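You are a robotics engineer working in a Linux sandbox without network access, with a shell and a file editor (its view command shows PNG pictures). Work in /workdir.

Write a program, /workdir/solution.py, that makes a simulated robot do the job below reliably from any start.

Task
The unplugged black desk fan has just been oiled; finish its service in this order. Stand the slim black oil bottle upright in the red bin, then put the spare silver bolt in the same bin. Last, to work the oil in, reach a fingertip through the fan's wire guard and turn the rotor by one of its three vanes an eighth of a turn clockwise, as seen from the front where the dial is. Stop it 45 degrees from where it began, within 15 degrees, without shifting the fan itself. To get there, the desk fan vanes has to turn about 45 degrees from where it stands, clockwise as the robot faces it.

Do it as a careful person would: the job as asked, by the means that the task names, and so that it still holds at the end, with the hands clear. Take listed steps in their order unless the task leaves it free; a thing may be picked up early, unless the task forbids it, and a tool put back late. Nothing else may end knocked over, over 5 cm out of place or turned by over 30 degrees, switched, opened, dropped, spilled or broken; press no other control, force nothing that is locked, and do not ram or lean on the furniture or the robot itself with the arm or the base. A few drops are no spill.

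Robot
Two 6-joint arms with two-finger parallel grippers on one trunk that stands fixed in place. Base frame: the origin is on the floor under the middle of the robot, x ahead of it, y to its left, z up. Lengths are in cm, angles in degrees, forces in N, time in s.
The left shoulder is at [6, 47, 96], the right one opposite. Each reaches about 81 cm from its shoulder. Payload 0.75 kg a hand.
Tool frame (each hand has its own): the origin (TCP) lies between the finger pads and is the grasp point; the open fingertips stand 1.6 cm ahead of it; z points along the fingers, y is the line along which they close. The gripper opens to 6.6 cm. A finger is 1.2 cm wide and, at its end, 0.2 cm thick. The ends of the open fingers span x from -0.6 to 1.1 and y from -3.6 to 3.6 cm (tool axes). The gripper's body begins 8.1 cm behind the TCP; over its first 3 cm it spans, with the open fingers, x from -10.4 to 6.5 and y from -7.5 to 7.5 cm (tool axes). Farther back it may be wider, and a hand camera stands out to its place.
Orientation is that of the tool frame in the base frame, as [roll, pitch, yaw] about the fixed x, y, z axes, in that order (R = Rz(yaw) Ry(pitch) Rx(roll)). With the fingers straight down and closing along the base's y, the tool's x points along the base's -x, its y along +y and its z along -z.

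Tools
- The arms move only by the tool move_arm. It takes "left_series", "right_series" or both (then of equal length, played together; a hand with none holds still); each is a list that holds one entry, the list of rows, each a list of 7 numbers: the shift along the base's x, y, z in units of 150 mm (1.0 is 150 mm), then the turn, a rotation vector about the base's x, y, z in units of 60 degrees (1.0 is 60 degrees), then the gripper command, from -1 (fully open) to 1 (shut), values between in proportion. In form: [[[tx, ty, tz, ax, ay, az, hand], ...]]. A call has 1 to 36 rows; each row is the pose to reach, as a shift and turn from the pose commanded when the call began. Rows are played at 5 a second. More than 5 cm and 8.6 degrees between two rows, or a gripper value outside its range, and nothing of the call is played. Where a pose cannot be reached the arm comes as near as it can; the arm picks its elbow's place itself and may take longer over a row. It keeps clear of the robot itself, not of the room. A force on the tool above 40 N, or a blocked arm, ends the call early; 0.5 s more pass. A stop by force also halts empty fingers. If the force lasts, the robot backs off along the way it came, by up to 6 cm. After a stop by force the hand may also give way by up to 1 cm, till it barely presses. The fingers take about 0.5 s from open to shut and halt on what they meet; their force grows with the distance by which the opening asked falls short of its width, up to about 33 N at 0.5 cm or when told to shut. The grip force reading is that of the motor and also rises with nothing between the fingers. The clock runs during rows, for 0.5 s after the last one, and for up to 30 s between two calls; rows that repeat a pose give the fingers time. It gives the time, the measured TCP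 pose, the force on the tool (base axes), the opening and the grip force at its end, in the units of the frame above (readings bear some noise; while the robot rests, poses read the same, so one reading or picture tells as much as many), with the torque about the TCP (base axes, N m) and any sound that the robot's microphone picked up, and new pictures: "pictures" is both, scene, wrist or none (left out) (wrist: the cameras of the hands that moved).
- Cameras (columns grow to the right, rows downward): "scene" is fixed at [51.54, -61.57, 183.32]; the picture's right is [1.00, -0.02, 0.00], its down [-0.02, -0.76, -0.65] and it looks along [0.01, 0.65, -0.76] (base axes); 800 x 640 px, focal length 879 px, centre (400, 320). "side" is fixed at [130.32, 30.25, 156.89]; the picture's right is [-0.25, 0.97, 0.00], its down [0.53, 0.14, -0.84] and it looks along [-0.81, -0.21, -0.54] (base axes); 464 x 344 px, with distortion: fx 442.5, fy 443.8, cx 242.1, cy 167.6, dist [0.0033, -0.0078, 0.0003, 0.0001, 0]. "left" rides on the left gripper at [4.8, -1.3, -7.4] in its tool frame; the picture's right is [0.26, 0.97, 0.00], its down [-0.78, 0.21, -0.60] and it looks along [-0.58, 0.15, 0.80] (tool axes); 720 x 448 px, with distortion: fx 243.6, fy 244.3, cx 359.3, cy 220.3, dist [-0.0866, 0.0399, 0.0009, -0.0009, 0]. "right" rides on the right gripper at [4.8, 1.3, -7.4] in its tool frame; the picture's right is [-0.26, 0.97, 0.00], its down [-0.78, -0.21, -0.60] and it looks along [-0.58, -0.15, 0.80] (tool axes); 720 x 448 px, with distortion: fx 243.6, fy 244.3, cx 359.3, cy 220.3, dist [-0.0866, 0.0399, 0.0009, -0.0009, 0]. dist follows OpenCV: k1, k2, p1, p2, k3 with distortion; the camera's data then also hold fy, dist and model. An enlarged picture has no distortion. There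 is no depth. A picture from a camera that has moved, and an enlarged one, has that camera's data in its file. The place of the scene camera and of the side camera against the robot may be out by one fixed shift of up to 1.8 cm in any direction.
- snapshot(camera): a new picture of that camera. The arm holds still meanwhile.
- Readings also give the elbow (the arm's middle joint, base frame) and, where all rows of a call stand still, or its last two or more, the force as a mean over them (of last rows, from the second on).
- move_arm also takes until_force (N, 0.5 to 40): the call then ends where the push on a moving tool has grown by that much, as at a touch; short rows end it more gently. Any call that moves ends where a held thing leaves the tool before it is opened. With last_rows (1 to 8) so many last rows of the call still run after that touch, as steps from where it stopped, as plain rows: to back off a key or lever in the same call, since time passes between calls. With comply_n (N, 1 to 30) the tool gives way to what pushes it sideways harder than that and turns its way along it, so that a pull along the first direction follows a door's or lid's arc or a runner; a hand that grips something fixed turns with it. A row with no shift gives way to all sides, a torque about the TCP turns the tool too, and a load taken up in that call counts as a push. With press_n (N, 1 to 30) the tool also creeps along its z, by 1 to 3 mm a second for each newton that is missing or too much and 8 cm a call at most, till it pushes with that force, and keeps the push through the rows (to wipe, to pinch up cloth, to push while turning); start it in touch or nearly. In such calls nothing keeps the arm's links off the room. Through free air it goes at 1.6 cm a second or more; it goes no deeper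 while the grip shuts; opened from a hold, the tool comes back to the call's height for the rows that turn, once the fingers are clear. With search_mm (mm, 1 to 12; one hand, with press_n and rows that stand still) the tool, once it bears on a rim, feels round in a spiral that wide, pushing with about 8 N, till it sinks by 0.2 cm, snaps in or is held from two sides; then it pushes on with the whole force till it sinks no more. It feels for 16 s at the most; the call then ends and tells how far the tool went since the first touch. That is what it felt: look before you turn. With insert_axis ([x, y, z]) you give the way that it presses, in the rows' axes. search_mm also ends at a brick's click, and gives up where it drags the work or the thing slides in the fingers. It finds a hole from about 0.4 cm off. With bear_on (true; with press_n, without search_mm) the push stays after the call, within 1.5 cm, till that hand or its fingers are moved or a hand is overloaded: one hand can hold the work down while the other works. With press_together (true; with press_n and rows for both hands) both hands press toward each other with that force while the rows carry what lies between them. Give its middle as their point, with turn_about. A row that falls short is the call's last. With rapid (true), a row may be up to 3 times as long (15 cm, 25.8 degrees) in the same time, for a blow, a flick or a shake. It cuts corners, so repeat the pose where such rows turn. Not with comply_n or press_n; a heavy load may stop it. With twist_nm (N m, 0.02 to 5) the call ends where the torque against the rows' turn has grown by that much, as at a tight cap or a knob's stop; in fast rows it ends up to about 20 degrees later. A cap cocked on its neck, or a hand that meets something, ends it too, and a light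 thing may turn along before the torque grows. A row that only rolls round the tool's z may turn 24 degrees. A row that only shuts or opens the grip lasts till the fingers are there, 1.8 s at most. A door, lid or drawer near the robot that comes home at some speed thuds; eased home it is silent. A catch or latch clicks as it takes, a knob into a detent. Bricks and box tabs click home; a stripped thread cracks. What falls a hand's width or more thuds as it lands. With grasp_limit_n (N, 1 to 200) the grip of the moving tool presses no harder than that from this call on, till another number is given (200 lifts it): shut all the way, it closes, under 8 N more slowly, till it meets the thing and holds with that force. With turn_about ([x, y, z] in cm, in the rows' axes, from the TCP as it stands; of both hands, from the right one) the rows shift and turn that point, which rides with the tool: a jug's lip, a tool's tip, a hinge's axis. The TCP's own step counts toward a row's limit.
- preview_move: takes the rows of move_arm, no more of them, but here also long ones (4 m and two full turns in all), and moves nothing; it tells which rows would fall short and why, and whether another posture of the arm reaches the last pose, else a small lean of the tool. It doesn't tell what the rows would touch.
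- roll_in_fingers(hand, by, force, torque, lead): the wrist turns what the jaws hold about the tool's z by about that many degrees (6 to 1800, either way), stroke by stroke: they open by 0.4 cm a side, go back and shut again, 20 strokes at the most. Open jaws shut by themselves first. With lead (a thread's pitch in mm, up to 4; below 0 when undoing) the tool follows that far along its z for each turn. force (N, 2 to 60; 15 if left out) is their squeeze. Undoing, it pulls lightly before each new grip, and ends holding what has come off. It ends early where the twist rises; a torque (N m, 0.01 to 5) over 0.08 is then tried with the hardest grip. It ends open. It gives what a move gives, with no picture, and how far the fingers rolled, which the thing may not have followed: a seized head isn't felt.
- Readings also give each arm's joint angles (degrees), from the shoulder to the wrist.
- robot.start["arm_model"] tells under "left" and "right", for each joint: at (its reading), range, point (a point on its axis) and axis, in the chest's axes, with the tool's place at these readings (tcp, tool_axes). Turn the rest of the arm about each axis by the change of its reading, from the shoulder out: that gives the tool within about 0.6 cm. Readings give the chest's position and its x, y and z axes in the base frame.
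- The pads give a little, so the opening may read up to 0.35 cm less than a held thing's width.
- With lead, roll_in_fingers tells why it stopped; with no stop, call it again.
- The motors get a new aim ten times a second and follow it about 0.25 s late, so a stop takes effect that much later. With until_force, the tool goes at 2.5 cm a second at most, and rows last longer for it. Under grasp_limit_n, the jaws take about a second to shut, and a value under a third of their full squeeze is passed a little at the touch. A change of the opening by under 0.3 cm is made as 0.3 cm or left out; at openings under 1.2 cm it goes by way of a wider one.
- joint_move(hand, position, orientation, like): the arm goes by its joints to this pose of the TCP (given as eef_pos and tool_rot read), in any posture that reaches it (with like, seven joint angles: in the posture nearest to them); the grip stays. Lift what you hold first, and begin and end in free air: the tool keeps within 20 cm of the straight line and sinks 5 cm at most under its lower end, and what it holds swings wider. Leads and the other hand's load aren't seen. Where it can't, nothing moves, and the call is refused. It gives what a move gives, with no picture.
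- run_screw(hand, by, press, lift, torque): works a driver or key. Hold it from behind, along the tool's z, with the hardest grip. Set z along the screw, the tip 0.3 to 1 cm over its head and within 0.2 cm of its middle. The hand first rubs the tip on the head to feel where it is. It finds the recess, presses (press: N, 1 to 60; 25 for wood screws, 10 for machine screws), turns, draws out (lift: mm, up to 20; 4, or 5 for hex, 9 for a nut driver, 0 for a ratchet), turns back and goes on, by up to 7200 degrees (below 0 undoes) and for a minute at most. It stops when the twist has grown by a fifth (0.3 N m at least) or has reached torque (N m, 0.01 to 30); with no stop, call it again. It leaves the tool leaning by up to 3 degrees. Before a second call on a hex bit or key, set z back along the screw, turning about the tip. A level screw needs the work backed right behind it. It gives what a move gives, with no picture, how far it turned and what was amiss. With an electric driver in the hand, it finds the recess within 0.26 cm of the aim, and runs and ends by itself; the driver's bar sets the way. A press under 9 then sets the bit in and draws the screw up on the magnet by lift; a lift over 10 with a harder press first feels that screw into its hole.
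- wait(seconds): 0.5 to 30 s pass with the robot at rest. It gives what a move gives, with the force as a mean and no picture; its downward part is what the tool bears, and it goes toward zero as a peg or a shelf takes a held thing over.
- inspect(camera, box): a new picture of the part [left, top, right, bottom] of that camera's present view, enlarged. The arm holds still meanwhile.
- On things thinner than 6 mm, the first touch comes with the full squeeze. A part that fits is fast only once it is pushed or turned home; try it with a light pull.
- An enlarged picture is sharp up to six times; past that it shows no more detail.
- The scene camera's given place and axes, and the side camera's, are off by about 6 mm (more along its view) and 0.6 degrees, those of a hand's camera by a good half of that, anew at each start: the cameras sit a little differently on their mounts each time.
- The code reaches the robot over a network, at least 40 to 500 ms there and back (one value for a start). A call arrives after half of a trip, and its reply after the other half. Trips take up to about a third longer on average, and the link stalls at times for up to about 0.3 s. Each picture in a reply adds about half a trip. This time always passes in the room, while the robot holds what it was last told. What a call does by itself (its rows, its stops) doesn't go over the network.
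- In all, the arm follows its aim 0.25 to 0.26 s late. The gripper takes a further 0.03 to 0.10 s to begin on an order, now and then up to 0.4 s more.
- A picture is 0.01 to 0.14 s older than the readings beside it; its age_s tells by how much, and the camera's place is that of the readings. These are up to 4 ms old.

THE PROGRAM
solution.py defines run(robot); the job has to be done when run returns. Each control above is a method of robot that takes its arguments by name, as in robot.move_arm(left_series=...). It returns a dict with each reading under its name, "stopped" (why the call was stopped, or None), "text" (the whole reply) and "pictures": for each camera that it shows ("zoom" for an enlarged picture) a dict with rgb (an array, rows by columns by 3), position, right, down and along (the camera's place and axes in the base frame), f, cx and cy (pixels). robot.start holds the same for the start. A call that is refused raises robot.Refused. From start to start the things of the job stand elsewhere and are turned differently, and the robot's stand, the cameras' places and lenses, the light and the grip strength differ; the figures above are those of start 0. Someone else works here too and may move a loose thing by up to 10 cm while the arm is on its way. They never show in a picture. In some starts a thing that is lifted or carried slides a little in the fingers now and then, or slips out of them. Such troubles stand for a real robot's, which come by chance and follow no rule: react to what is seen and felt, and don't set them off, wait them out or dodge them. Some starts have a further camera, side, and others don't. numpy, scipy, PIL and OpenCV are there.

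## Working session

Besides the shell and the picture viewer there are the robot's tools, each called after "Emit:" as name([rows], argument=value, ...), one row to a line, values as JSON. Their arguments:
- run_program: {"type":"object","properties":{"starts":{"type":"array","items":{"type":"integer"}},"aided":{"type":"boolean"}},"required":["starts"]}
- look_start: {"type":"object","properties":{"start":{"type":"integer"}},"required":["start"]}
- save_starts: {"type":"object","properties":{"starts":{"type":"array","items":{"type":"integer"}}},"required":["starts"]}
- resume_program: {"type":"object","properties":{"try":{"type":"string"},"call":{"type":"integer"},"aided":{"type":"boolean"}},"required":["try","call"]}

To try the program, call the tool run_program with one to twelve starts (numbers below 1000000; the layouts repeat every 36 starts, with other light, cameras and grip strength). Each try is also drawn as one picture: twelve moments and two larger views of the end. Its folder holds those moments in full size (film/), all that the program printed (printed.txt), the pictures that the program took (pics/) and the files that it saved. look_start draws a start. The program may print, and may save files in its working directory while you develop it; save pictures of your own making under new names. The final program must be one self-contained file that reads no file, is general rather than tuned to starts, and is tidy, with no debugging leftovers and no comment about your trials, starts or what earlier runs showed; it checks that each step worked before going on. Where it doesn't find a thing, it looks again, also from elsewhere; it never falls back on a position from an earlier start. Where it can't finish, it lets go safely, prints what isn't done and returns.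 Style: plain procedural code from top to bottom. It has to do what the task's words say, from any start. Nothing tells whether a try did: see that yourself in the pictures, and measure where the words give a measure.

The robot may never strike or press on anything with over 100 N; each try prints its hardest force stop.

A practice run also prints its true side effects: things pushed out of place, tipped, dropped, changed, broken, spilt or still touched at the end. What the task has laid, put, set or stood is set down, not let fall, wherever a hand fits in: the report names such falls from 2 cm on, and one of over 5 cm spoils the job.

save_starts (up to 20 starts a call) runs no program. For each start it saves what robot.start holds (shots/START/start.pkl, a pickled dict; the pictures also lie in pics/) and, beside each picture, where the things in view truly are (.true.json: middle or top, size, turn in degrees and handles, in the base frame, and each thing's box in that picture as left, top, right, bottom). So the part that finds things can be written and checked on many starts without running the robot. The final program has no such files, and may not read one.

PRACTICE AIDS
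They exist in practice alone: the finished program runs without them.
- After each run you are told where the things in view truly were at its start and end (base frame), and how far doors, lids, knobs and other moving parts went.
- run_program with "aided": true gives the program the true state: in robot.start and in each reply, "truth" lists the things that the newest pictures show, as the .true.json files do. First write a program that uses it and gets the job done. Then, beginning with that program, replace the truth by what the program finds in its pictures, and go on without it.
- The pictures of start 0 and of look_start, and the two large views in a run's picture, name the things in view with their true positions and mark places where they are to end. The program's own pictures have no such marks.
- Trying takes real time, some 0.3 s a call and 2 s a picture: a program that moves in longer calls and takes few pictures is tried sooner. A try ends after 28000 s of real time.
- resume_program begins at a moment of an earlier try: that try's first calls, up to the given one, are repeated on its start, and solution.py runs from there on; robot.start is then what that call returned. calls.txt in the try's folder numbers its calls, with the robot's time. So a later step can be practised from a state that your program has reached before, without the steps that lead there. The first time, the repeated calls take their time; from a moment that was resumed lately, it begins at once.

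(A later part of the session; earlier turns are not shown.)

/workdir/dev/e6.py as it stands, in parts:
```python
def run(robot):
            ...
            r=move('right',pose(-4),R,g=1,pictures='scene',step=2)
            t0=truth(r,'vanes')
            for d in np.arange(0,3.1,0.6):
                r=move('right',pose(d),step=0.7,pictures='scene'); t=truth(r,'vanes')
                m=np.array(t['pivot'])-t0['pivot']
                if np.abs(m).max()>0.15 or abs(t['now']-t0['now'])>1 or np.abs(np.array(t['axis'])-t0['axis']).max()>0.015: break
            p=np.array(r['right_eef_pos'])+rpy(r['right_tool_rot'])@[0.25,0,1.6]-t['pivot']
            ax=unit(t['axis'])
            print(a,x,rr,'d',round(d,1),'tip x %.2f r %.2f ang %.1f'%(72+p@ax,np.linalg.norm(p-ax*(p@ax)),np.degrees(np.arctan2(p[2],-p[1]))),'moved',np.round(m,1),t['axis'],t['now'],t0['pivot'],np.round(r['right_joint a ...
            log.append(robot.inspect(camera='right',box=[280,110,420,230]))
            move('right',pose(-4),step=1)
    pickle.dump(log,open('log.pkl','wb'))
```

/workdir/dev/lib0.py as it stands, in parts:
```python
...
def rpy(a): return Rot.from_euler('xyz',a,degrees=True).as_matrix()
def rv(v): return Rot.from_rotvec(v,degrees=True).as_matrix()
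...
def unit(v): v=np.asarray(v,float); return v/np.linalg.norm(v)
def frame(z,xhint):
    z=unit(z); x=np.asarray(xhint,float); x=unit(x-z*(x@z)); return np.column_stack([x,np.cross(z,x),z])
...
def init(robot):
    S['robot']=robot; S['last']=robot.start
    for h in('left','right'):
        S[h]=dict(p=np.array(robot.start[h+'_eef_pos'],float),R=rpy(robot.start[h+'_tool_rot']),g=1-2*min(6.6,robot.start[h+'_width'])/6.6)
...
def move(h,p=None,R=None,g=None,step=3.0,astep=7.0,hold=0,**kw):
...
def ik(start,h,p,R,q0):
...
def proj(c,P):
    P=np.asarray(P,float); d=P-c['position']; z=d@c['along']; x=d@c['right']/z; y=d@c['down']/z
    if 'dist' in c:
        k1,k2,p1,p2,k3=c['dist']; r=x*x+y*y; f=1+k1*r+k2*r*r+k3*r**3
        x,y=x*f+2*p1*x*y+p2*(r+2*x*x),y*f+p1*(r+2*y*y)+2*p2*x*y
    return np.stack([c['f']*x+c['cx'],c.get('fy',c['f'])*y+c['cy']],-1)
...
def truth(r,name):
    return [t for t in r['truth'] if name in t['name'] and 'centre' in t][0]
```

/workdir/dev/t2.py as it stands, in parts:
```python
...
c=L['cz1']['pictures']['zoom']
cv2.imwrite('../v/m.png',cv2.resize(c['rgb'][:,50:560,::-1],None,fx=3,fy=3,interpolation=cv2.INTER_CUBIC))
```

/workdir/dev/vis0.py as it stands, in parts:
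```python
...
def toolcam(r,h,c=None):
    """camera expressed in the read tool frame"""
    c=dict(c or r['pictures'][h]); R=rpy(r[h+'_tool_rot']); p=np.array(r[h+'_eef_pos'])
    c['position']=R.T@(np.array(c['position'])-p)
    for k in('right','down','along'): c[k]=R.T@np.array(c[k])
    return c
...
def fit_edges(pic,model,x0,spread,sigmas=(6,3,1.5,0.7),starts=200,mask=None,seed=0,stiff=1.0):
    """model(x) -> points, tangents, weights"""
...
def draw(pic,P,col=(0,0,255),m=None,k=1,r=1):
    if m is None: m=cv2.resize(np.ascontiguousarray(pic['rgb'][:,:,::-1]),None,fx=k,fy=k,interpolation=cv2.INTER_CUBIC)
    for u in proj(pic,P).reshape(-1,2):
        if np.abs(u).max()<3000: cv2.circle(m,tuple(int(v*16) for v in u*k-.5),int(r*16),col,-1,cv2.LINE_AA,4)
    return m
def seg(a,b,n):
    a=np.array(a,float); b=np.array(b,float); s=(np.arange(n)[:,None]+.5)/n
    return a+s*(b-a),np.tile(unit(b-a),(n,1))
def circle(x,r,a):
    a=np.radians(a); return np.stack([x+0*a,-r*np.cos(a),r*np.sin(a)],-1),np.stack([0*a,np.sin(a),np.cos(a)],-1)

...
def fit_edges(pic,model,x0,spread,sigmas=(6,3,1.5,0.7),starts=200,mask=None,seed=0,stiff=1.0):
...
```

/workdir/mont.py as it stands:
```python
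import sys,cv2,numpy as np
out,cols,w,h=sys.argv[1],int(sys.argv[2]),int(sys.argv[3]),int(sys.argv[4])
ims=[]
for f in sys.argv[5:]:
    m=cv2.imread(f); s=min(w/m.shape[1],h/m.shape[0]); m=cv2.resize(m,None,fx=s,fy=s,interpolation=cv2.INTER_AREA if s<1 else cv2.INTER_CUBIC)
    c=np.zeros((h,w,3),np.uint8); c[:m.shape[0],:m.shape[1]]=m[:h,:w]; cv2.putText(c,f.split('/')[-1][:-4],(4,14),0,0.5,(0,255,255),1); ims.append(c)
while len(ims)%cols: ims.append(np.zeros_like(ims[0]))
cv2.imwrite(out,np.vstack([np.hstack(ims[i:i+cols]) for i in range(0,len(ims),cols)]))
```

View /workdir/v/m.png

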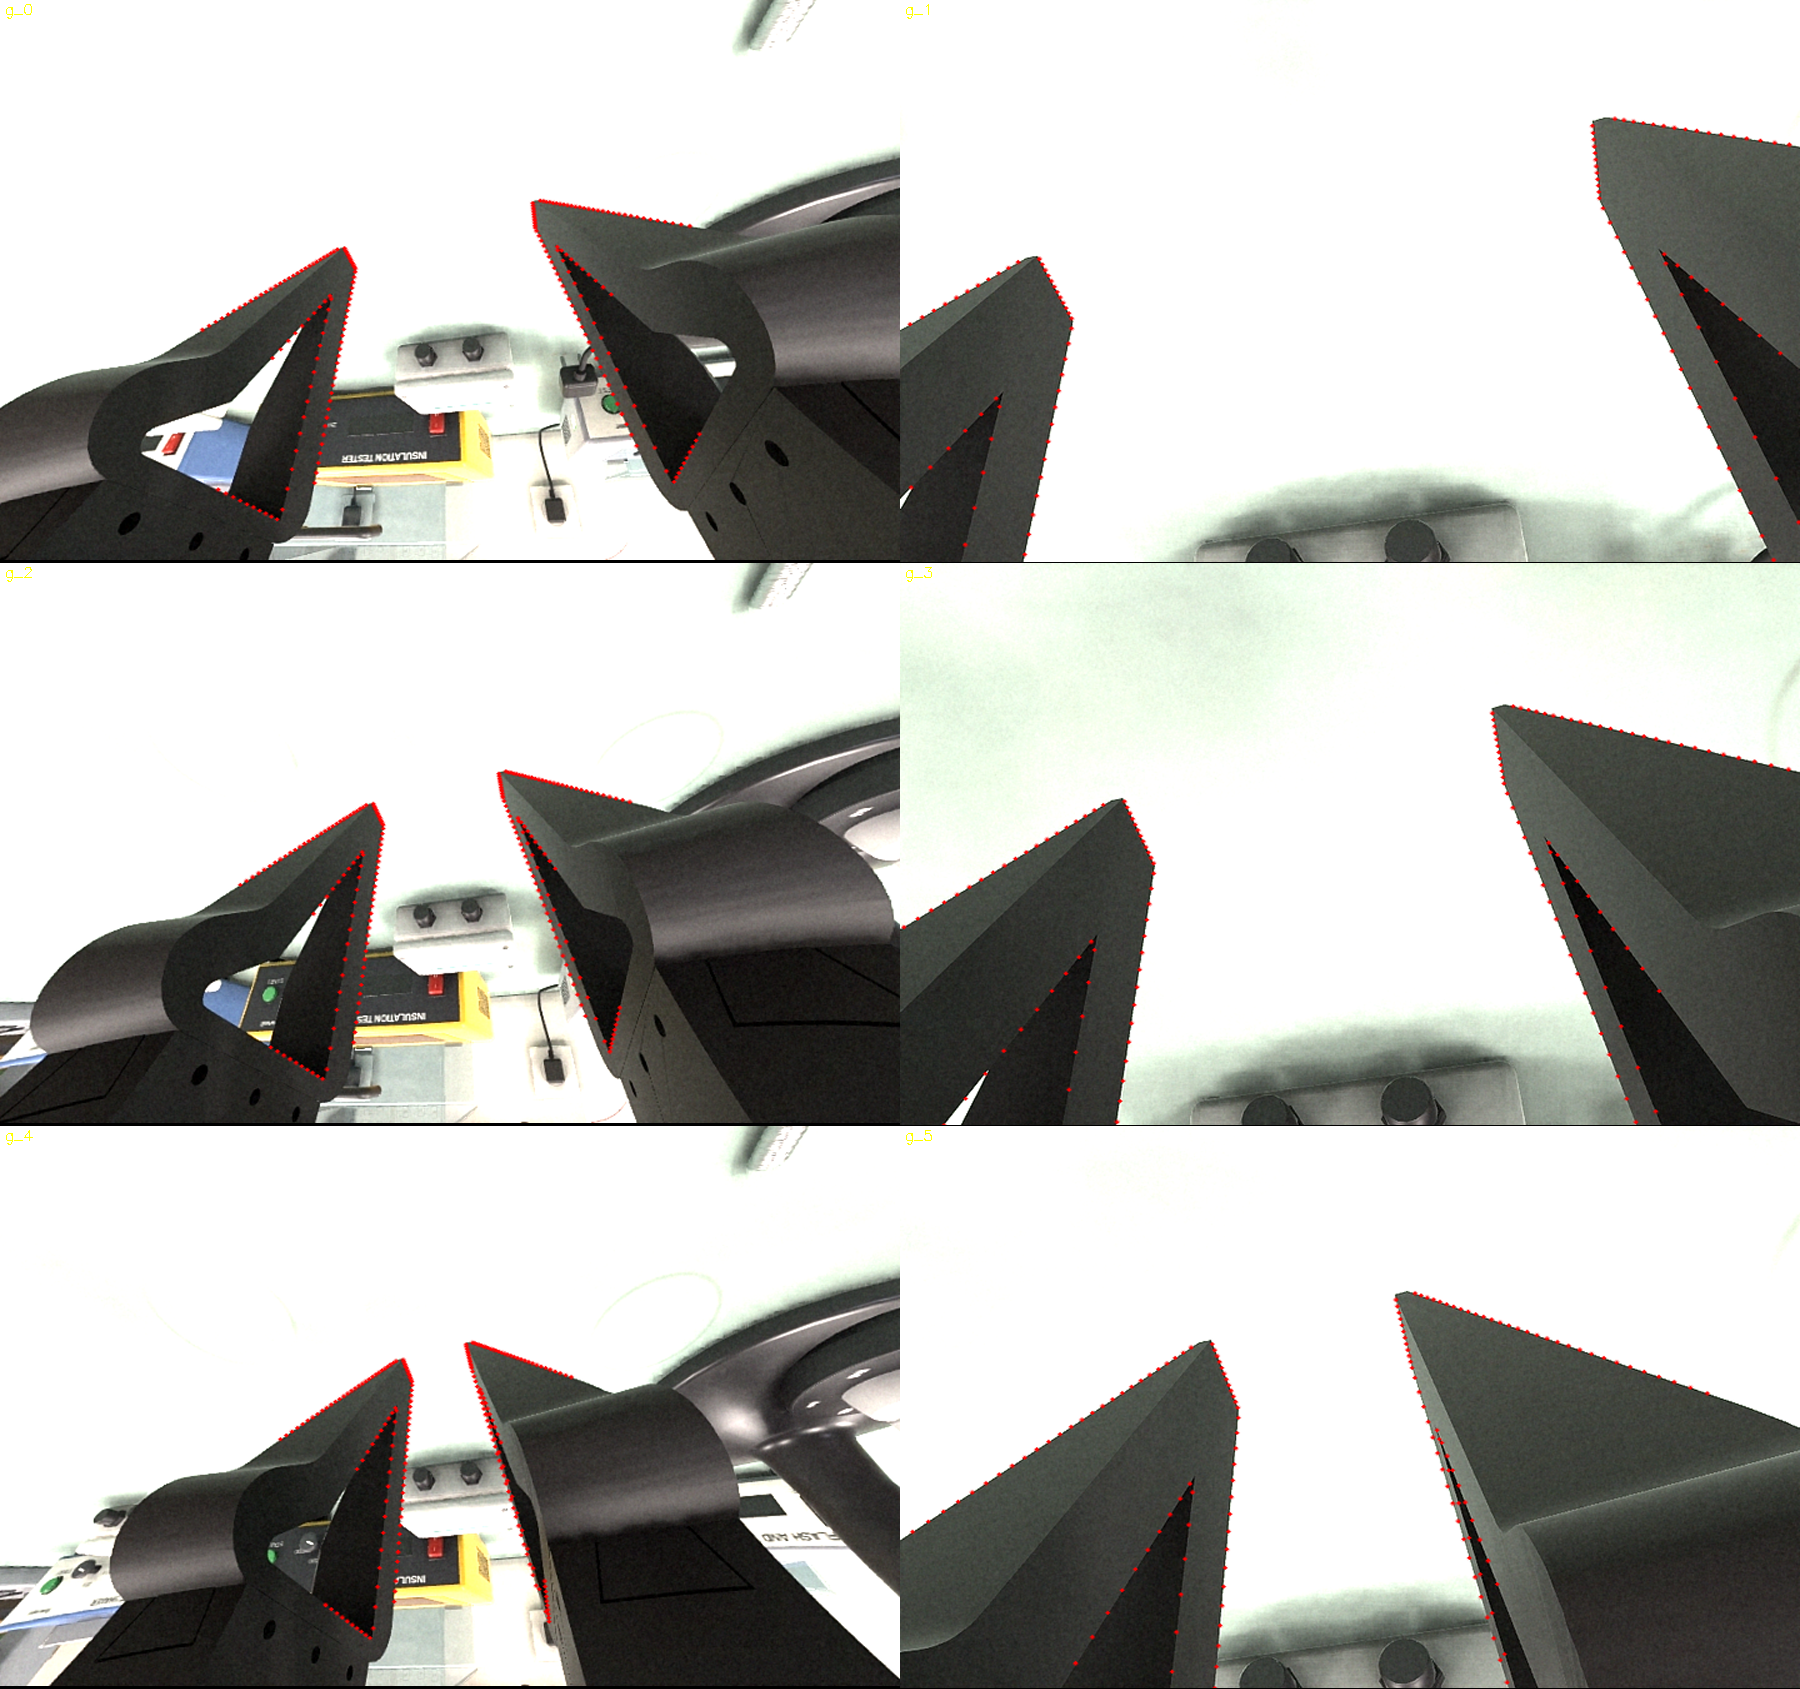

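```bash
cd /workdir
cat > dev/models.py <<'EOF'
from vis0 import *
def finger_edges(width):
    lines=[((.81,0,1.6),(-.16,0,1.57),12),((.81,.18,1.6),(1.7,2.08,-2.72),30),((-.16,-.02,1.57),(-2.41,.62,-4.72),30),
           ((.2,.17,-.15),(-1.7,.7,-5.55),15),((-1.7,.7,-5.55),(.28,.73,-5.53),10),((.2,.17,-.15),(.8,.49,-3.22),10)]
    P,T=[np.concatenate(v) for v in zip(*[seg(*l) for l in lines])]; P=P+[0,width/2,0]
    return np.r_[P,P*[1,-1,1]],np.r_[T,T*[1,-1,1]]
def calibrate(r,h):
    c=toolcam(r,h); P,T=finger_edges(r[h+'_width']); o=c['position']
    x,s=fit_edges(c,lambda x:((P-o)@rv(x[:3]).T+o+x[3:],T@rv(x[:3]).T,np.ones(len(P))),np.zeros(6),[.35,.35,.35,.4,.3,.45],sigmas=(8,4,2,1),starts=100)
    R=rv(x[:3]).T
    return dict(position=o-R@x[3:],**{k:R@c[k] for k in('right','down','along')}),s
def guard_edges():
    a=np.arange(0,360,2.5); parts=[]; alt=(-1)**np.arange(len(a))
    for x,r,rho,lean,w in((-4.44,3.95,0,(-1,0),1),(-3.81,8.45,0,(-1,.15),2),(0,13.23,.3,(-.6,1),2)):
        P,T=circle(x,r,a); parts.append((P,T,P*[0,1,1]/r*lean[1]+[lean[0],0,0],np.full(len(a),w),alt*rho))
    prof=np.array([[-4.23,4.15],[-3.72,8.5],[-3.54,9.9],[-3.18,10.9],[-2.35,11.87],[-1.48,12.43],[-.5,12.76]])
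    a=np.arange(0,360,7.5)
    for i,n in enumerate((4,1,1,1,1,1)):
        d=unit(prof[i+1]-prof[i])
        for s in(np.arange(n)+.5)/n:
            x,r=prof[i]+s*(prof[i+1]-prof[i]); P,_=circle(x,r,a); er=P*[0,1,1]/r
            parts.append((P,er*d[1]+[d[0],0,0],er*d[0]-[d[1],0,0],np.full(len(a),1. if i==0 else 1.4),0*a))
    P,T,N,w,rho=[np.concatenate(v) for v in zip(*parts)]
    return P,T,N/np.linalg.norm(N,axis=1,keepdims=True),w,rho
GUARD=guard_edges()
def finger_mask(c,width):
    H,W=c['rgb'].shape[:2]; m=np.ones((H,W),np.uint8)
    for sg in(-1,1):
        for hull in([(1,-.2,1.8),(-.3,-.2,1.8),(1,.3,1.8),(-2.8,.4,-5.5),(2.1,2.7,-3.7),(2.1,.5,-3.7),(-2,3,-5.5)],[(2.1,2.7,-3.7),(2.1,.5,-3.7),(3.3,.6,-4.6),(3.3,3,-4.6),(3.3,.6,-6),(2.5,3,-6),(-2.8,.4,-5.5),(-2,3,-6)]):
            u=proj(c,(np.array(hull)+[0,width/2,0])*[1,sg,1]); cv2.fillConvexPoly(m,cv2.convexHull(np.clip(u,-4000,4000).astype(np.int32)),0)
    return m>0
def fit_guard(c,Rf,pf,spread,mask,sigmas,starts,pivot):
    """fan pose (Rf,pf) in the frame of camera c"""
    P,T,N,w,rho=GUARD; P=P@Rf.T+pf; T=T@Rf.T; v=c['position']-P; v/=np.linalg.norm(v,axis=1,keepdims=True)
    w=w*np.clip((((N@Rf.T)*v).sum(1)+.05)/.3,0,1); uv=proj(c,P); H,W=c['rgb'].shape[:2]
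    k=(w>0)&(np.abs(uv-[W/2,H/2])<[W/2+20,H/2+20]).all(1)&(-v@c['along']>.3)
    s=np.cross(T,v); P=(P+s*(rho/np.linalg.norm(s,axis=1))[:,None])[k]; T=T[k]; w=w[k]
    x,sc=fit_edges(c,lambda x:((P-pivot)@rv(x[:3]).T+pivot+x[3:],T@rv(x[:3]).T,w),np.zeros(6),spread,sigmas=sigmas,starts=starts,mask=mask)
    R=rv(x[:3]); return R@Rf,R@(pf-pivot)+pivot+x[3:],sc,x
def section(Rf,pf,pts):
    Q=(np.array(pts)-pf)@Rf; return np.stack([Q[...,0],np.hypot(Q[...,1],Q[...,2]),np.degrees(np.arctan2(Q[...,2],-Q[...,1]))],-1)
EOF
cat > dev/t4.py <<'EOF'
from models import *
from lib0 import truth
np.set_printoptions(linewidth=200,suppress=True,precision=2)
s=pickle.load(open('/workdir/shots/12/start.pkl','rb')); cal,sc=calibrate(s,'right'); print(cal,sc)
L=pickle.load(open('/workdir/runs/012_start12/log.pkl','rb'))
def go(r,pic,Rw,pw,name):
    R=rpy(r['right_tool_rot']); p=np.array(r['right_eef_pos']); c={**pic,**cal}; m=finger_mask(c,6.56)
    Rf,pf,sc,x=fit_guard(c,R.T@Rw,R.T@(pw-p),[2.5,2.5,2.5,.8,.8,.8],m,(6,3,2,1.3),300,np.zeros(3))
    im=draw(c,GUARD[0]@Rf.T+pf,r=.8,k=2); mm=cv2.resize(m.astype(np.uint8),None,fx=2,fy=2)==0; im[mm]=im[mm]//2+60
    cv2.imwrite(f'../v/h_{name}.png',im)
    return Rf,pf,sc,x,R
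for k in range(6):
    r=L[f'c{k}']
    for pic,n in((r['pictures']['right'],'n'),(L[f'cz{k}']['pictures']['zoom'],'z')):
        Rf,pf,sc,x,R=go(r,pic,np.eye(3),np.array([69.3,-20,111.5]),f'{k}{n}')
        print(k,n,round(sc,2),'rot',R@x[:3],'shift',R@x[3:],'tip',section(Rf,pf,[.32,3.28+.09,1.6]))
D=pickle.load(open('/workdir/runs/011_start12/data.pkl','rb'))
for i,(tag,d,p,f,r,z) in enumerate(D):
    Rf,pf,sc,x,R=go(r,r['pictures']['right'],f[1],f[0]-2.7*f[1][:,0],f'p{i}')
    print(tag,round(sc,2),'rot',R@x[:3],'shift',R@x[3:],'tip',section(Rf,pf,[.32,3.28+.09,1.6]),'inner',section(Rf,pf,[.2,3.28+.3,-1.4])[:2],'outer',section(Rf,pf,[.2,3.28+1.5,-1.4])[:2])
EOF
cd dev && time python3 t4.py; cd ..
cat > dev/e12.py <<'EOF'
def run(robot):
    global show
    init(robot)
    show=lambda r,h:(print('!!',[l for l in r['text'].split('\n') if 'reach' in l]) if 'reach' in r['text'] else None)
    log=[]
    hub=np.array(truth(robot.start,'vanes')['centre']); X=np.array([1.,0,0])
    def pose(a,tilt,d,side=0):
        a=np.radians(a); er,et=np.array([0,-np.cos(a),np.sin(a)]),np.array([0,np.sin(a),np.cos(a)])
        z=np.cos(np.radians(tilt))*X-np.sin(np.radians(tilt))*er; R=frame(z,-et)
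        return hub-2.6*X+11.6*er+d*z-R@[0.3,3.4-side,1.6],R
    def go(tag,p,R,**kw):
        r=move('right',p,R,**kw); log.append((tag,p,R,{k:v for k,v in r.items() if k!='text'}))
    move('right',[50,-42,113],frame([0.5,0.6,-0.6],[-0.3,0.3,-1]),g=-1)
    go('to',*pose(25,48,-9))
    for d in np.arange(-8.5,-2.9,.5): go('in',*pose(25,48,d))
    for a in np.arange(22,-42,-3.): go('cw',*pose(a,48,-3),**(dict(pictures='wrist') if int(a)%4==2 else {}))
    for d in np.arange(-3.5,-6.1,-.5): go('out',*pose(-41,48,d))
    for d in np.arange(-5.5,-2.9,.5): go('in',*pose(-41,48,d))
    for a in np.arange(-38,2,3.): go('ccw',*pose(a,48,-3),**(dict(pictures='wrist') if int(a)%4==2 else {}))
    for k,s in enumerate(np.r_[np.arange(0,1.5,.15),np.arange(1.5,-1.5,-.15),np.arange(-1.5,0.6,.15)]): go('side',*pose(1,48,-4,s),**(dict(pictures='wrist') if k%5==0 else {}))
    for k,d in enumerate(np.r_[np.arange(-4,-6,-.15),np.arange(-6,-3,.15)]): go('depth',*pose(1,48,d),**(dict(pictures='wrist') if k%8==0 else {}))
    pickle.dump(log,open('log.pkl','wb'))
EOF
cat dev/lib0.py dev/e12.py > solution.py; python3 mont.py v/m.png 2 900 560 v/h_1n.png v/h_3n.png v/h_p2.png v/h_p7.png
```

```text
{'position': array([ 5.22,  1.66, -7.49]), 'right': array([-0.25,  0.97, -0.  ]), 'down': array([-0.78, -0.21, -0.6 ]), 'along': array([-0.58, -0.15,  0.8 ])} 1.5184373282457213
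0 n 0.51 rot [ 2.19 -1.71 -1.03] shift [ 0.19 -0.79  0.6 ] tip [-12.28  19.05  15.83]
0 z 0.59 rot [ 1.98 -1.18 -1.  ] shift [ 0.28 -0.74  0.79] tip [-12.36  19.05  15.24]
1 n 0.48 rot [ 1.74 -0.72 -0.86] shift [ 0.29 -0.71  0.73] tip [-6.24 13.94 13.46]
1 z 0.47 rot [ 2.5  -0.81 -1.36] shift [ 0.05 -0.88  0.52] tip [-6.04 13.83 14.21]
2 n 0.46 rot [ 2.17 -1.25 -2.39] shift [ 0.11 -1.3   0.37] tip [-5.92 13.63 -3.92]
2 z 0.51 rot [ 2.06 -0.11 -2.29] shift [ 0.14 -1.27  0.46] tip [-5.92 13.66 -4.34]
3 n 0.48 rot [ 1.87 -0.26 -2.52] shift [ 0.37 -1.5   0.26] tip [ -6.11  13.87 -25.27]
3 z 0.57 rot [ 1.8   0.18 -2.9 ] shift [ 0.22 -1.47  0.3 ] tip [ -5.99  13.92 -25.39]
4 n 0.5 rot [ 1.34 -0.57 -2.79] shift [ 0.53 -1.39  0.36] tip [-12.21  19.62 -28.14]
4 z 0.6 rot [ 1.48 -0.57 -3.31] shift [ 0.21 -1.44  0.16] tip [-11.94  19.48 -27.73]
5 n 0.44 rot [ 3.04 -2.18 -1.63] shift [ 0.23 -1.21  0.46] tip [-7.92 19.79 -4.36]
5 z 0.51 rot [ 2.75 -1.22 -1.7 ] shift [ 0.2  -1.19  0.59] tip [-7.88 19.83 -4.77]
(25, 45, -0.5) 0.41 rot [ 2.   -0.95 -0.84] shift [-0.07 -0.73  0.71] tip [-0.49 10.42 18.83] inner [-2.73 12.39] outer [-3.59 11.55]
(25, 45, 0) 0.44 rot [ 2.72 -0.58 -0.95] shift [-0.02 -0.84  0.57] tip [-0.34 10.41 20.08] inner [-2.58 12.38] outer [-3.44 11.54]
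(25, 45, 0.5) 0.43 rot [ 1.93 -1.37 -0.  ] shift [ 0.11 -0.74  0.7 ] tip [-0.11 10.43 21.09] inner [-2.39 12.37] outer [-3.24 11.51]
(25, 45, 1.0) 0.46 rot [ 1.46 -0.54 -0.77] shift [ 0.03 -0.63  0.76] tip [-0.19 10.48 20.65] inner [-2.49 12.41] outer [-3.33 11.55]
(20, 30, -0.5) 0.38 rot [ 1.91 -0.92 -1.39] shift [-0.01 -0.96  0.19] tip [-3.86 10.52 18.27] inner [-6.56 11.85] outer [-7.17 10.82]
(20, 30, 0) 0.41 rot [ 1.77 -0.23 -0.89] shift [ 0.24 -0.92  0.32] tip [-3.83 11.37 17.46] inner [-6.52 12.72] outer [-7.13 11.69]
(20, 30, 0.5) 0.32 rot [ 2.01 -0.46 -0.51] shift [ 0.13 -1.11  0.17] tip [-1.48 11.21 19.63] inner [-4.19 12.51] outer [-4.78 11.47]
(20, 30, 1.0) 0.26 rot [ 1.2  -3.54 -2.69] shift [-0.14 -0.4   0.48] tip [ 0.25 11.51 17.38] inner [-2.39 12.93] outer [-3.04 11.92]
real	0m12.538s
user	0m18.140s
sys	0m0.925s
```

View /workdir/v/m.png

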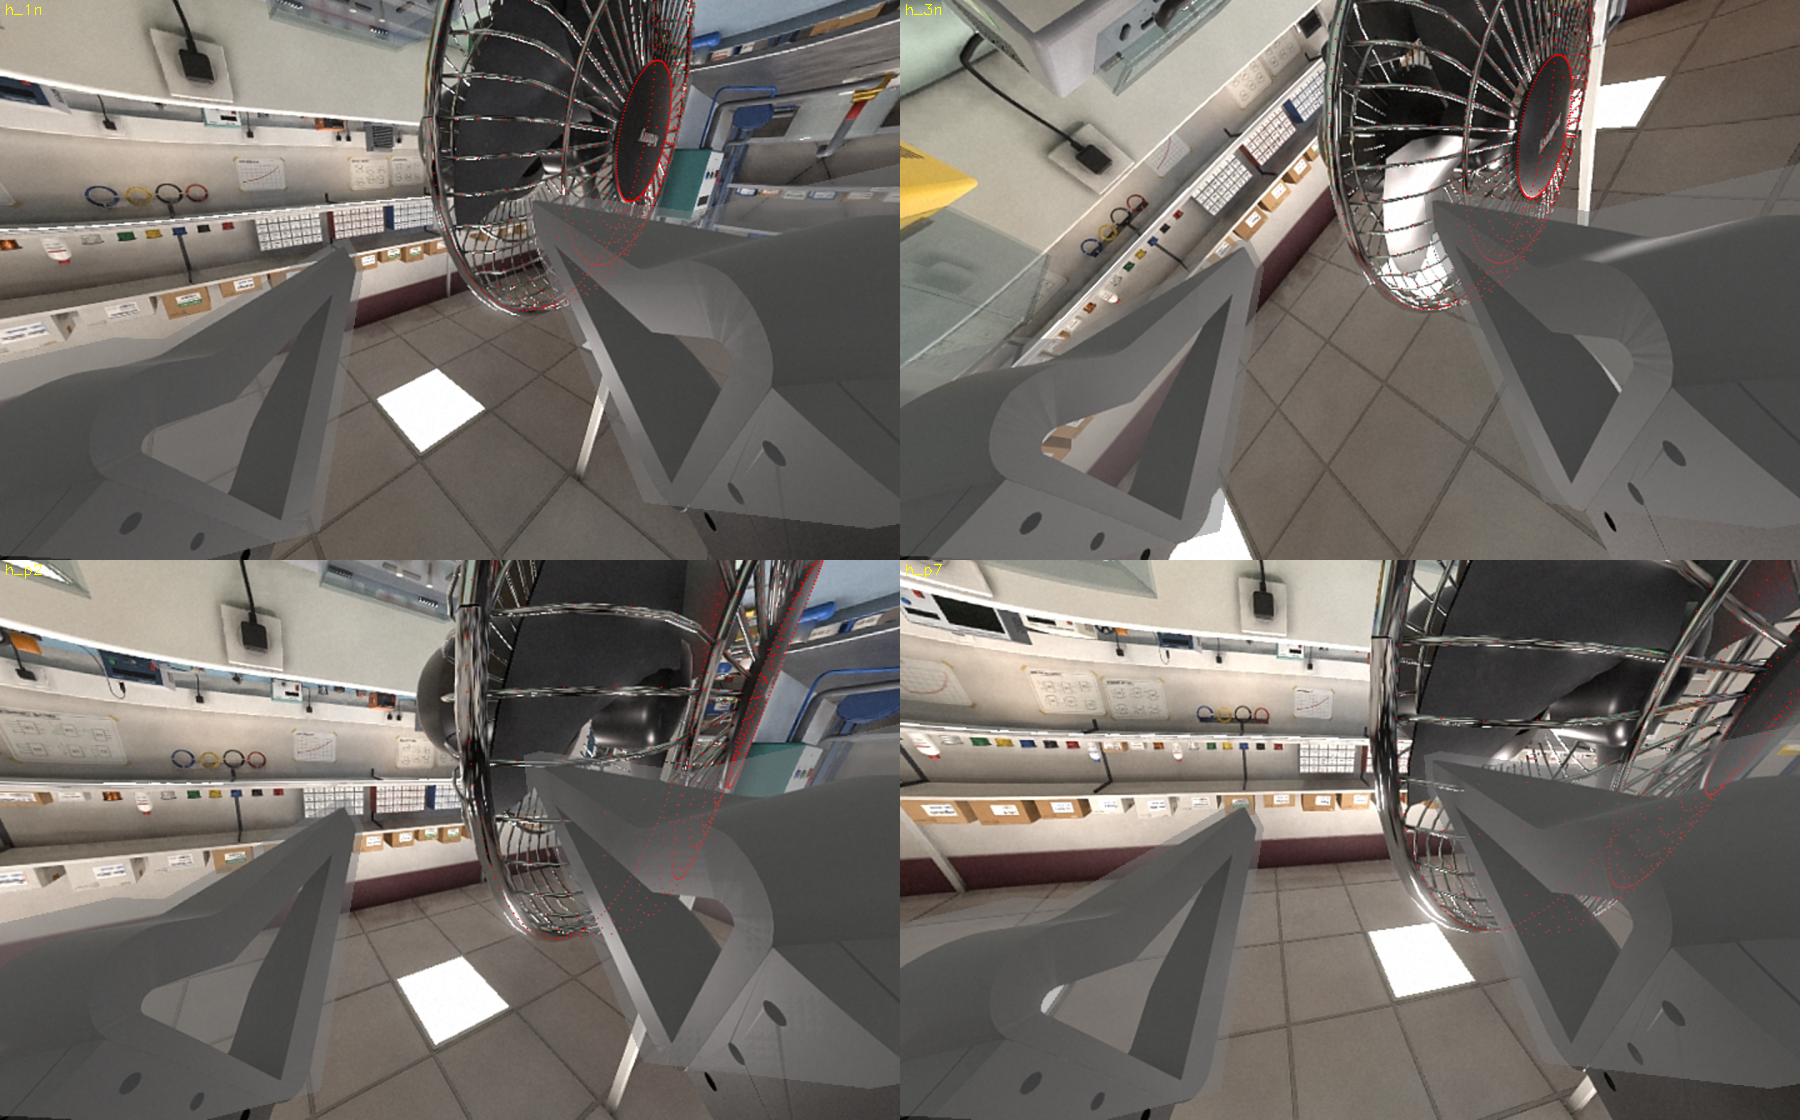

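Emit:
run_program(starts=[12], aided=true)

```text
start 12: the program ran to its end; ended at 114 s after 141 calls; force stops 0; side effects: none; picture: runs/013_start12/film.png
truly, at the start (base frame, cm): sealed contact oil bottle middle [55.4, 0.5, 91.5], turned 179.0 degrees; rework bin top [63.1, 19.5, 85.3], turned 169.0 degrees; bolt middle [52.5, -29.7, 85.9], turned 3.0 degrees; rework bin middle [63.1, 19.5, 88.0], turned 169.0 degrees; desk fan vanes middle [69.3, -20.0, 111.5], turned to -0.0 degrees (shut 0.0, open 180.0)
truly, at the end (base frame, cm): sealed contact oil bottle middle [55.4, 0.5, 91.5], turned 179.0 degrees; rework bin top [63.1, 19.5, 85.3], turned 169.0 degrees; bolt middle [52.5, -29.7, 85.9], turned 3.0 degrees; rework bin middle [63.1, 19.5, 88.0], turned 169.0 degrees; desk fan vanes middle [69.3, -20.0, 111.5], turned to -0.0 degrees (shut 0.0, open 180.0); desk fan middle [73.5, -20.0, 104.9], turned -90.0 degrees; desk fan speed dial middle [66.5, -20.0, 89.7], turned to 0.0 degrees (shut 0.0, open 120.0); level sensor middle [78.6, -46.0, 87.5], turned -90.0 degrees; desk fan plug middle [83.8, -34.0, 87.1], turned -89.0 degrees; desk fan cord middle [81.1, -29.7, 86.1]; programming jig test key middle [88.8, -30.0, 89.6], slid to -0.0 (shut 0.0, open 0.3); programming jig flash key middle [88.8, -25.5, 89.6], slid to -0.0 (shut 0.0, open 0.3); programming jig clamp middle [100.3, -20.0, 95.8], turned to -0.0 degrees (shut 0.0, open 80.0); programming jig power switch middle [88.6, -9.0, 89.8], turned to -7.0 degrees (shut -7.0, open 7.0); insulation tester hood middle [98.7, -62.0, 101.2], turned to -0.0 degrees (shut 0.0, open 80.0); programming jig middle [101.0, -20.0, 89.4], turned -90.0 degrees
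truly, parts that move: desk fan vanes turns from 0 (shut) to 180 (open) degrees: -0 at the start, -0 to -0 on the way, -0 at the end; desk fan speed dial turns from 0 (shut) to 120 (open) degrees: 0 at the start, 0 to 0 on the way, 0 at the end; insulation tester power switch turns from -7 (shut) to 7 (open) degrees: -7 at the start, -7 to -7 on the way, -7 at the end; programming jig test key slides from 0 (shut) to 3 (open) mm: -0 at the start, -0 to -0 on the way, -0 at the end; programming jig flash key slides from 0 (shut) to 3 (open) mm: -0 at the start, -0 to -0 on the way, -0 at the end; programming jig clamp turns from 0 (shut) to 80 (open) degrees: -0 at the start, -0 to -0 on the way, -0 at the end; programming jig power switch turns from -7 (shut) to 7 (open) degrees: -7 at the start, -7 to -7 on the way, -7 at the end; insulation tester hood turns from 0 (shut) to 80 (open) degrees: -0 at the start, -0 to -0 on the way, -0 at the end
```

```bash
cd /workdir/dev && cat > t5.py <<'EOF'
from models import *
from lib0 import truth,fk,ik
import matplotlib; matplotlib.use('Agg'); import matplotlib.pyplot as plt
np.set_printoptions(linewidth=200,suppress=True,precision=2)
s=pickle.load(open('/workdir/shots/12/start.pkl','rb')); cal,sc=calibrate(s,'right')
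L=pickle.load(open('/workdir/runs/013_start12/log.pkl','rb'))
QC=[];QM=[];E=[];TIP=np.array([.32,3.37,1.6])
for i,(tag,p,R,r) in enumerate(L):
    q=np.array(r['right_joint angles']); qc,e=ik(s,'right',p,R,q); pm=np.array(r['right_eef_pos']); Rm=rpy(r['right_tool_rot'])
    qm,e=ik(s,'right',pm,Rm,q)
    QC.append(qc);QM.append(q); E.append(R.T@(pm+Rm@TIP-p-R@TIP))
    if r['pictures']:
        c={**r['pictures']['right'],**cal}
        Rf,pf,sc,x=fit_guard(c,Rm.T,Rm.T@([69.3,-20,111.5]-pm),[2.5,2.5,2.5,.8,.8,.8],finger_mask(c,6.56),(6,3,2,1.3),300,TIP)
        print(i,tag,round(sc,2),'rot',Rm@x[:3],'shift',Rm@x[3:],'tool',x[3:],'tip',section(Rf,pf,TIP))
QC,QM,E=map(np.array,(QC,QM,E))
f,ax=plt.subplots(7,2,figsize=(18,16))
for k,j in enumerate((0,1,3,4,5,6)):
    ax[k,0].plot(QC[:,j],'.-'); ax[k,0].plot(QM[:,j],'.-'); ax[k,1].plot(QM[:,j]-QC[:,j],'.-'); ax[k,1].grid(); ax[k,0].set_ylabel('q%d'%(j+1))
ax[6,1].plot(E,'.-'); ax[6,1].legend('xyz'); ax[6,1].grid()
plt.tight_layout(); plt.savefig('../v/m.png',dpi=90)
EOF
python3 t5.py 2>&1 | tail -40
```

```text
Traceback (most recent call last):
  File "/workdir/dev/t5.py", line 3, in <module>
    import matplotlib; matplotlib.use('Agg'); import matplotlib.pyplot as plt
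    ^^^^^^^^^^^^^^^^^
ModuleNotFoundError: No module named 'matplotlib'
```

```bash
cd /workdir/dev && cat > plot.py <<'EOF'
import numpy as np, cv2
COL=[(200,60,0),(0,120,255),(0,160,0),(0,0,200),(160,0,160),(120,120,0)]
def plot(ys,title='',w=900,h=220,xs=None,lines=True,equal=False):
    m=np.full((h,w,3),255,np.uint8); ys=[np.asarray(y,float) for y in ys]; xs=[np.arange(len(y)) for y in ys] if xs is None else [np.asarray(x,float) for x in xs]
    x0,x1=min(x.min() for x in xs),max(x.max() for x in xs); y0,y1=min(y.min() for y in ys),max(y.max() for y in ys)+1e-6
    sx,sy=(w-60)/(x1-x0),(h-30)/(y1-y0)
    if equal: sx=sy=min(sx,sy)
    X=lambda x:50+(x-x0)*sx; Y=lambda y:h-18-(y-y0)*sy
    def ticks(a,b,n):
        s=10**np.floor(np.log10((b-a)/n)); s*=[k for k in(1,2,5,10) if (b-a)/s/k<=n][0]; return np.arange(np.ceil(a/s),b/s+1e-9)*s
    for t in ticks(y0,y1,h//28): cv2.line(m,(50,int(Y(t))),(w,int(Y(t))),(220,220,220)); cv2.putText(m,'%.4g'%t,(2,int(Y(t))+4),0,.4,(0,0,0))
    for t in ticks(x0,x1,w//55): cv2.line(m,(int(X(t)),0),(int(X(t)),h-15),(220,220,220)); cv2.putText(m,'%.4g'%t,(int(X(t))-8,h-3),0,.4,(0,0,0))
    for k,(x,y) in enumerate(zip(xs,ys)):
        P=np.stack([X(x),Y(y)],1).round().astype(np.int32)
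        if lines: cv2.polylines(m,[P],False,COL[k%6],1,cv2.LINE_AA)
        for p in P: cv2.circle(m,tuple(map(int,p)),2,COL[k%6],-1)
    cv2.putText(m,title,(60,14),0,.5,(0,0,0)); return m
EOF
sed -i 's/^import matplotlib.*/from plot import plot/; /^f,ax=/,$d' t5.py && cat >> t5.py <<'EOF'
rows=[np.hstack([plot([QC[:,j],QM[:,j]],'q%d'%(j+1)),plot([QM[:,j]-QC[:,j]],'lag')]) for j in(0,1,3,4,5,6)]
rows.append(np.hstack([plot(list(E.T),'tip err in tool xyz',h=300),plot([[l[3]['right_wrist_force'][k] for l in L] for k in range(3)],'F',h=300)]))
cv2.imwrite('../v/m.png',np.vstack(rows))
EOF
python3 t5.py 2>&1 | tail -40
```

```text
13 cw 0.39 rot [ 2.49 -0.63 -0.45] shift [ 0.19 -0.7   0.72] tool [-0.41 -0.75 -0.57] tip [-4.76 12.63 17.36]
17 cw 0.41 rot [ 1.85 -1.03 -1.04] shift [ 0.36 -0.84  0.91] tool [-0.74 -0.93 -0.5 ] tip [-4.93 12.81  5.76]
21 cw 0.43 rot [ 2.16 -0.83 -1.99] shift [ 0.35 -1.21  0.68] tool [-0.72 -1.06 -0.65] tip [-5.02 12.64 -6.21]
25 cw 0.46 rot [ 1.72 -0.43 -2.56] shift [ 0.43 -1.36  0.57] tool [-0.88 -1.11 -0.59] tip [ -5.04  12.89 -18.58]
29 cw 0.44 rot [ 2.2  -1.52 -2.56] shift [ 0.61 -1.53  0.48] tool [-1.1  -1.23 -0.45] tip [ -5.31  12.95 -31.49]
33 cw 0.48 rot [ 1.51 -0.25 -2.8 ] shift [ 0.58 -1.58  0.29] tool [-1.21 -1.15 -0.39] tip [ -5.35  13.22 -44.48]
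47 ccw 0.42 rot [4.96 0.11 0.46] shift [ 1.02 -0.47 -0.57] tool [ 0.13 -1.24  0.18] tip [ -5.61  14.44 -45.19]
51 ccw 0.4 rot [ 8.24 -0.98 -2.33] shift [ 0.71 -0.38 -0.9 ] tool [ 0.61 -1.04 -0.04] tip [ -5.19  14.14 -32.87]
55 ccw 0.38 rot [ 2.53 -0.88 -2.32] shift [ 0.47 -1.49  0.4 ] tool [-0.8  -1.22 -0.69] tip [ -4.96  13.68 -29.7 ]
59 ccw 0.4 rot [ 2.14 -0.88 -1.93] shift [ 0.44 -1.23  0.63] tool [-0.71 -1.09 -0.62] tip [ -4.86  13.13 -18.15]
61 side 0.38 rot [ 2.27 -1.17 -2.07] shift [ 0.33 -1.17  0.67] tool [-0.68 -1.01 -0.67] tip [ -5.03  13.65 -11.27]
66 side 0.39 rot [ 2.17 -1.11 -1.83] shift [ 0.42 -1.14  0.72] tool [-0.72 -1.06 -0.6 ] tip [ -5.79  13.42 -12.01]
71 side 0.42 rot [ 2.21 -0.81 -2.22] shift [ 0.38 -1.13  0.67] tool [-0.68 -1.02 -0.61] tip [ -6.34  12.92 -12.01]
76 side 0.42 rot [ 2.12 -0.88 -1.94] shift [ 0.4  -1.15  0.71] tool [-0.71 -1.05 -0.61] tip [-6.19 13.01 -9.52]
81 side 0.42 rot [ 1.96 -0.78 -1.84] shift [ 0.37 -1.15  0.71] tool [-0.71 -1.04 -0.61] tip [-5.83 13.42 -5.07]
86 side 0.44 rot [ 2.24 -0.92 -1.94] shift [ 0.34 -1.16  0.67] tool [-0.66 -1.03 -0.64] tip [-5.29 13.84 -4.75]
91 side 0.4 rot [ 1.31 -0.97 -1.43] shift [ 0.43 -1.11  0.9 ] tool [-0.89 -1.06 -0.55] tip [-4.81 14.43 -5.7 ]
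96 side 0.38 rot [ 1.77 -1.08 -1.6 ] shift [ 0.44 -1.05  0.88] tool [-0.88 -1.02 -0.51] tip [-4.99 14.32 -7.99]
101 side 0.38 rot [ 2.09 -1.21 -2.01] shift [ 0.31 -1.19  0.69] tool [-0.69 -1.01 -0.71] tip [ -5.19  13.86 -11.39]
106 depth 0.4 rot [ 2.42 -0.96 -1.84] shift [ 0.39 -1.19  0.66] tool [-0.66 -1.07 -0.64] tip [ -5.64  13.56 -10.55]
114 depth 0.37 rot [ 2.15 -1.06 -1.93] shift [ 0.37 -1.27  0.66] tool [-0.67 -1.1  -0.72] tip [ -5.89  14.46 -10.56]
122 depth 0.42 rot [ 2.15 -0.86 -2.05] shift [ 0.35 -1.27  0.66] tool [-0.66 -1.09 -0.73] tip [-6.49 14.99 -9.91]
130 depth 0.41 rot [ 2.31 -1.12 -2.02] shift [ 0.34 -1.15  0.65] tool [-0.65 -1.02 -0.64] tip [-6.09 13.97 -6.32]
138 depth 0.42 rot [ 2.12 -0.87 -1.9 ] shift [ 0.35 -1.15  0.69] tool [-0.68 -1.02 -0.64] tip [-5.42 13.1  -4.94]
```

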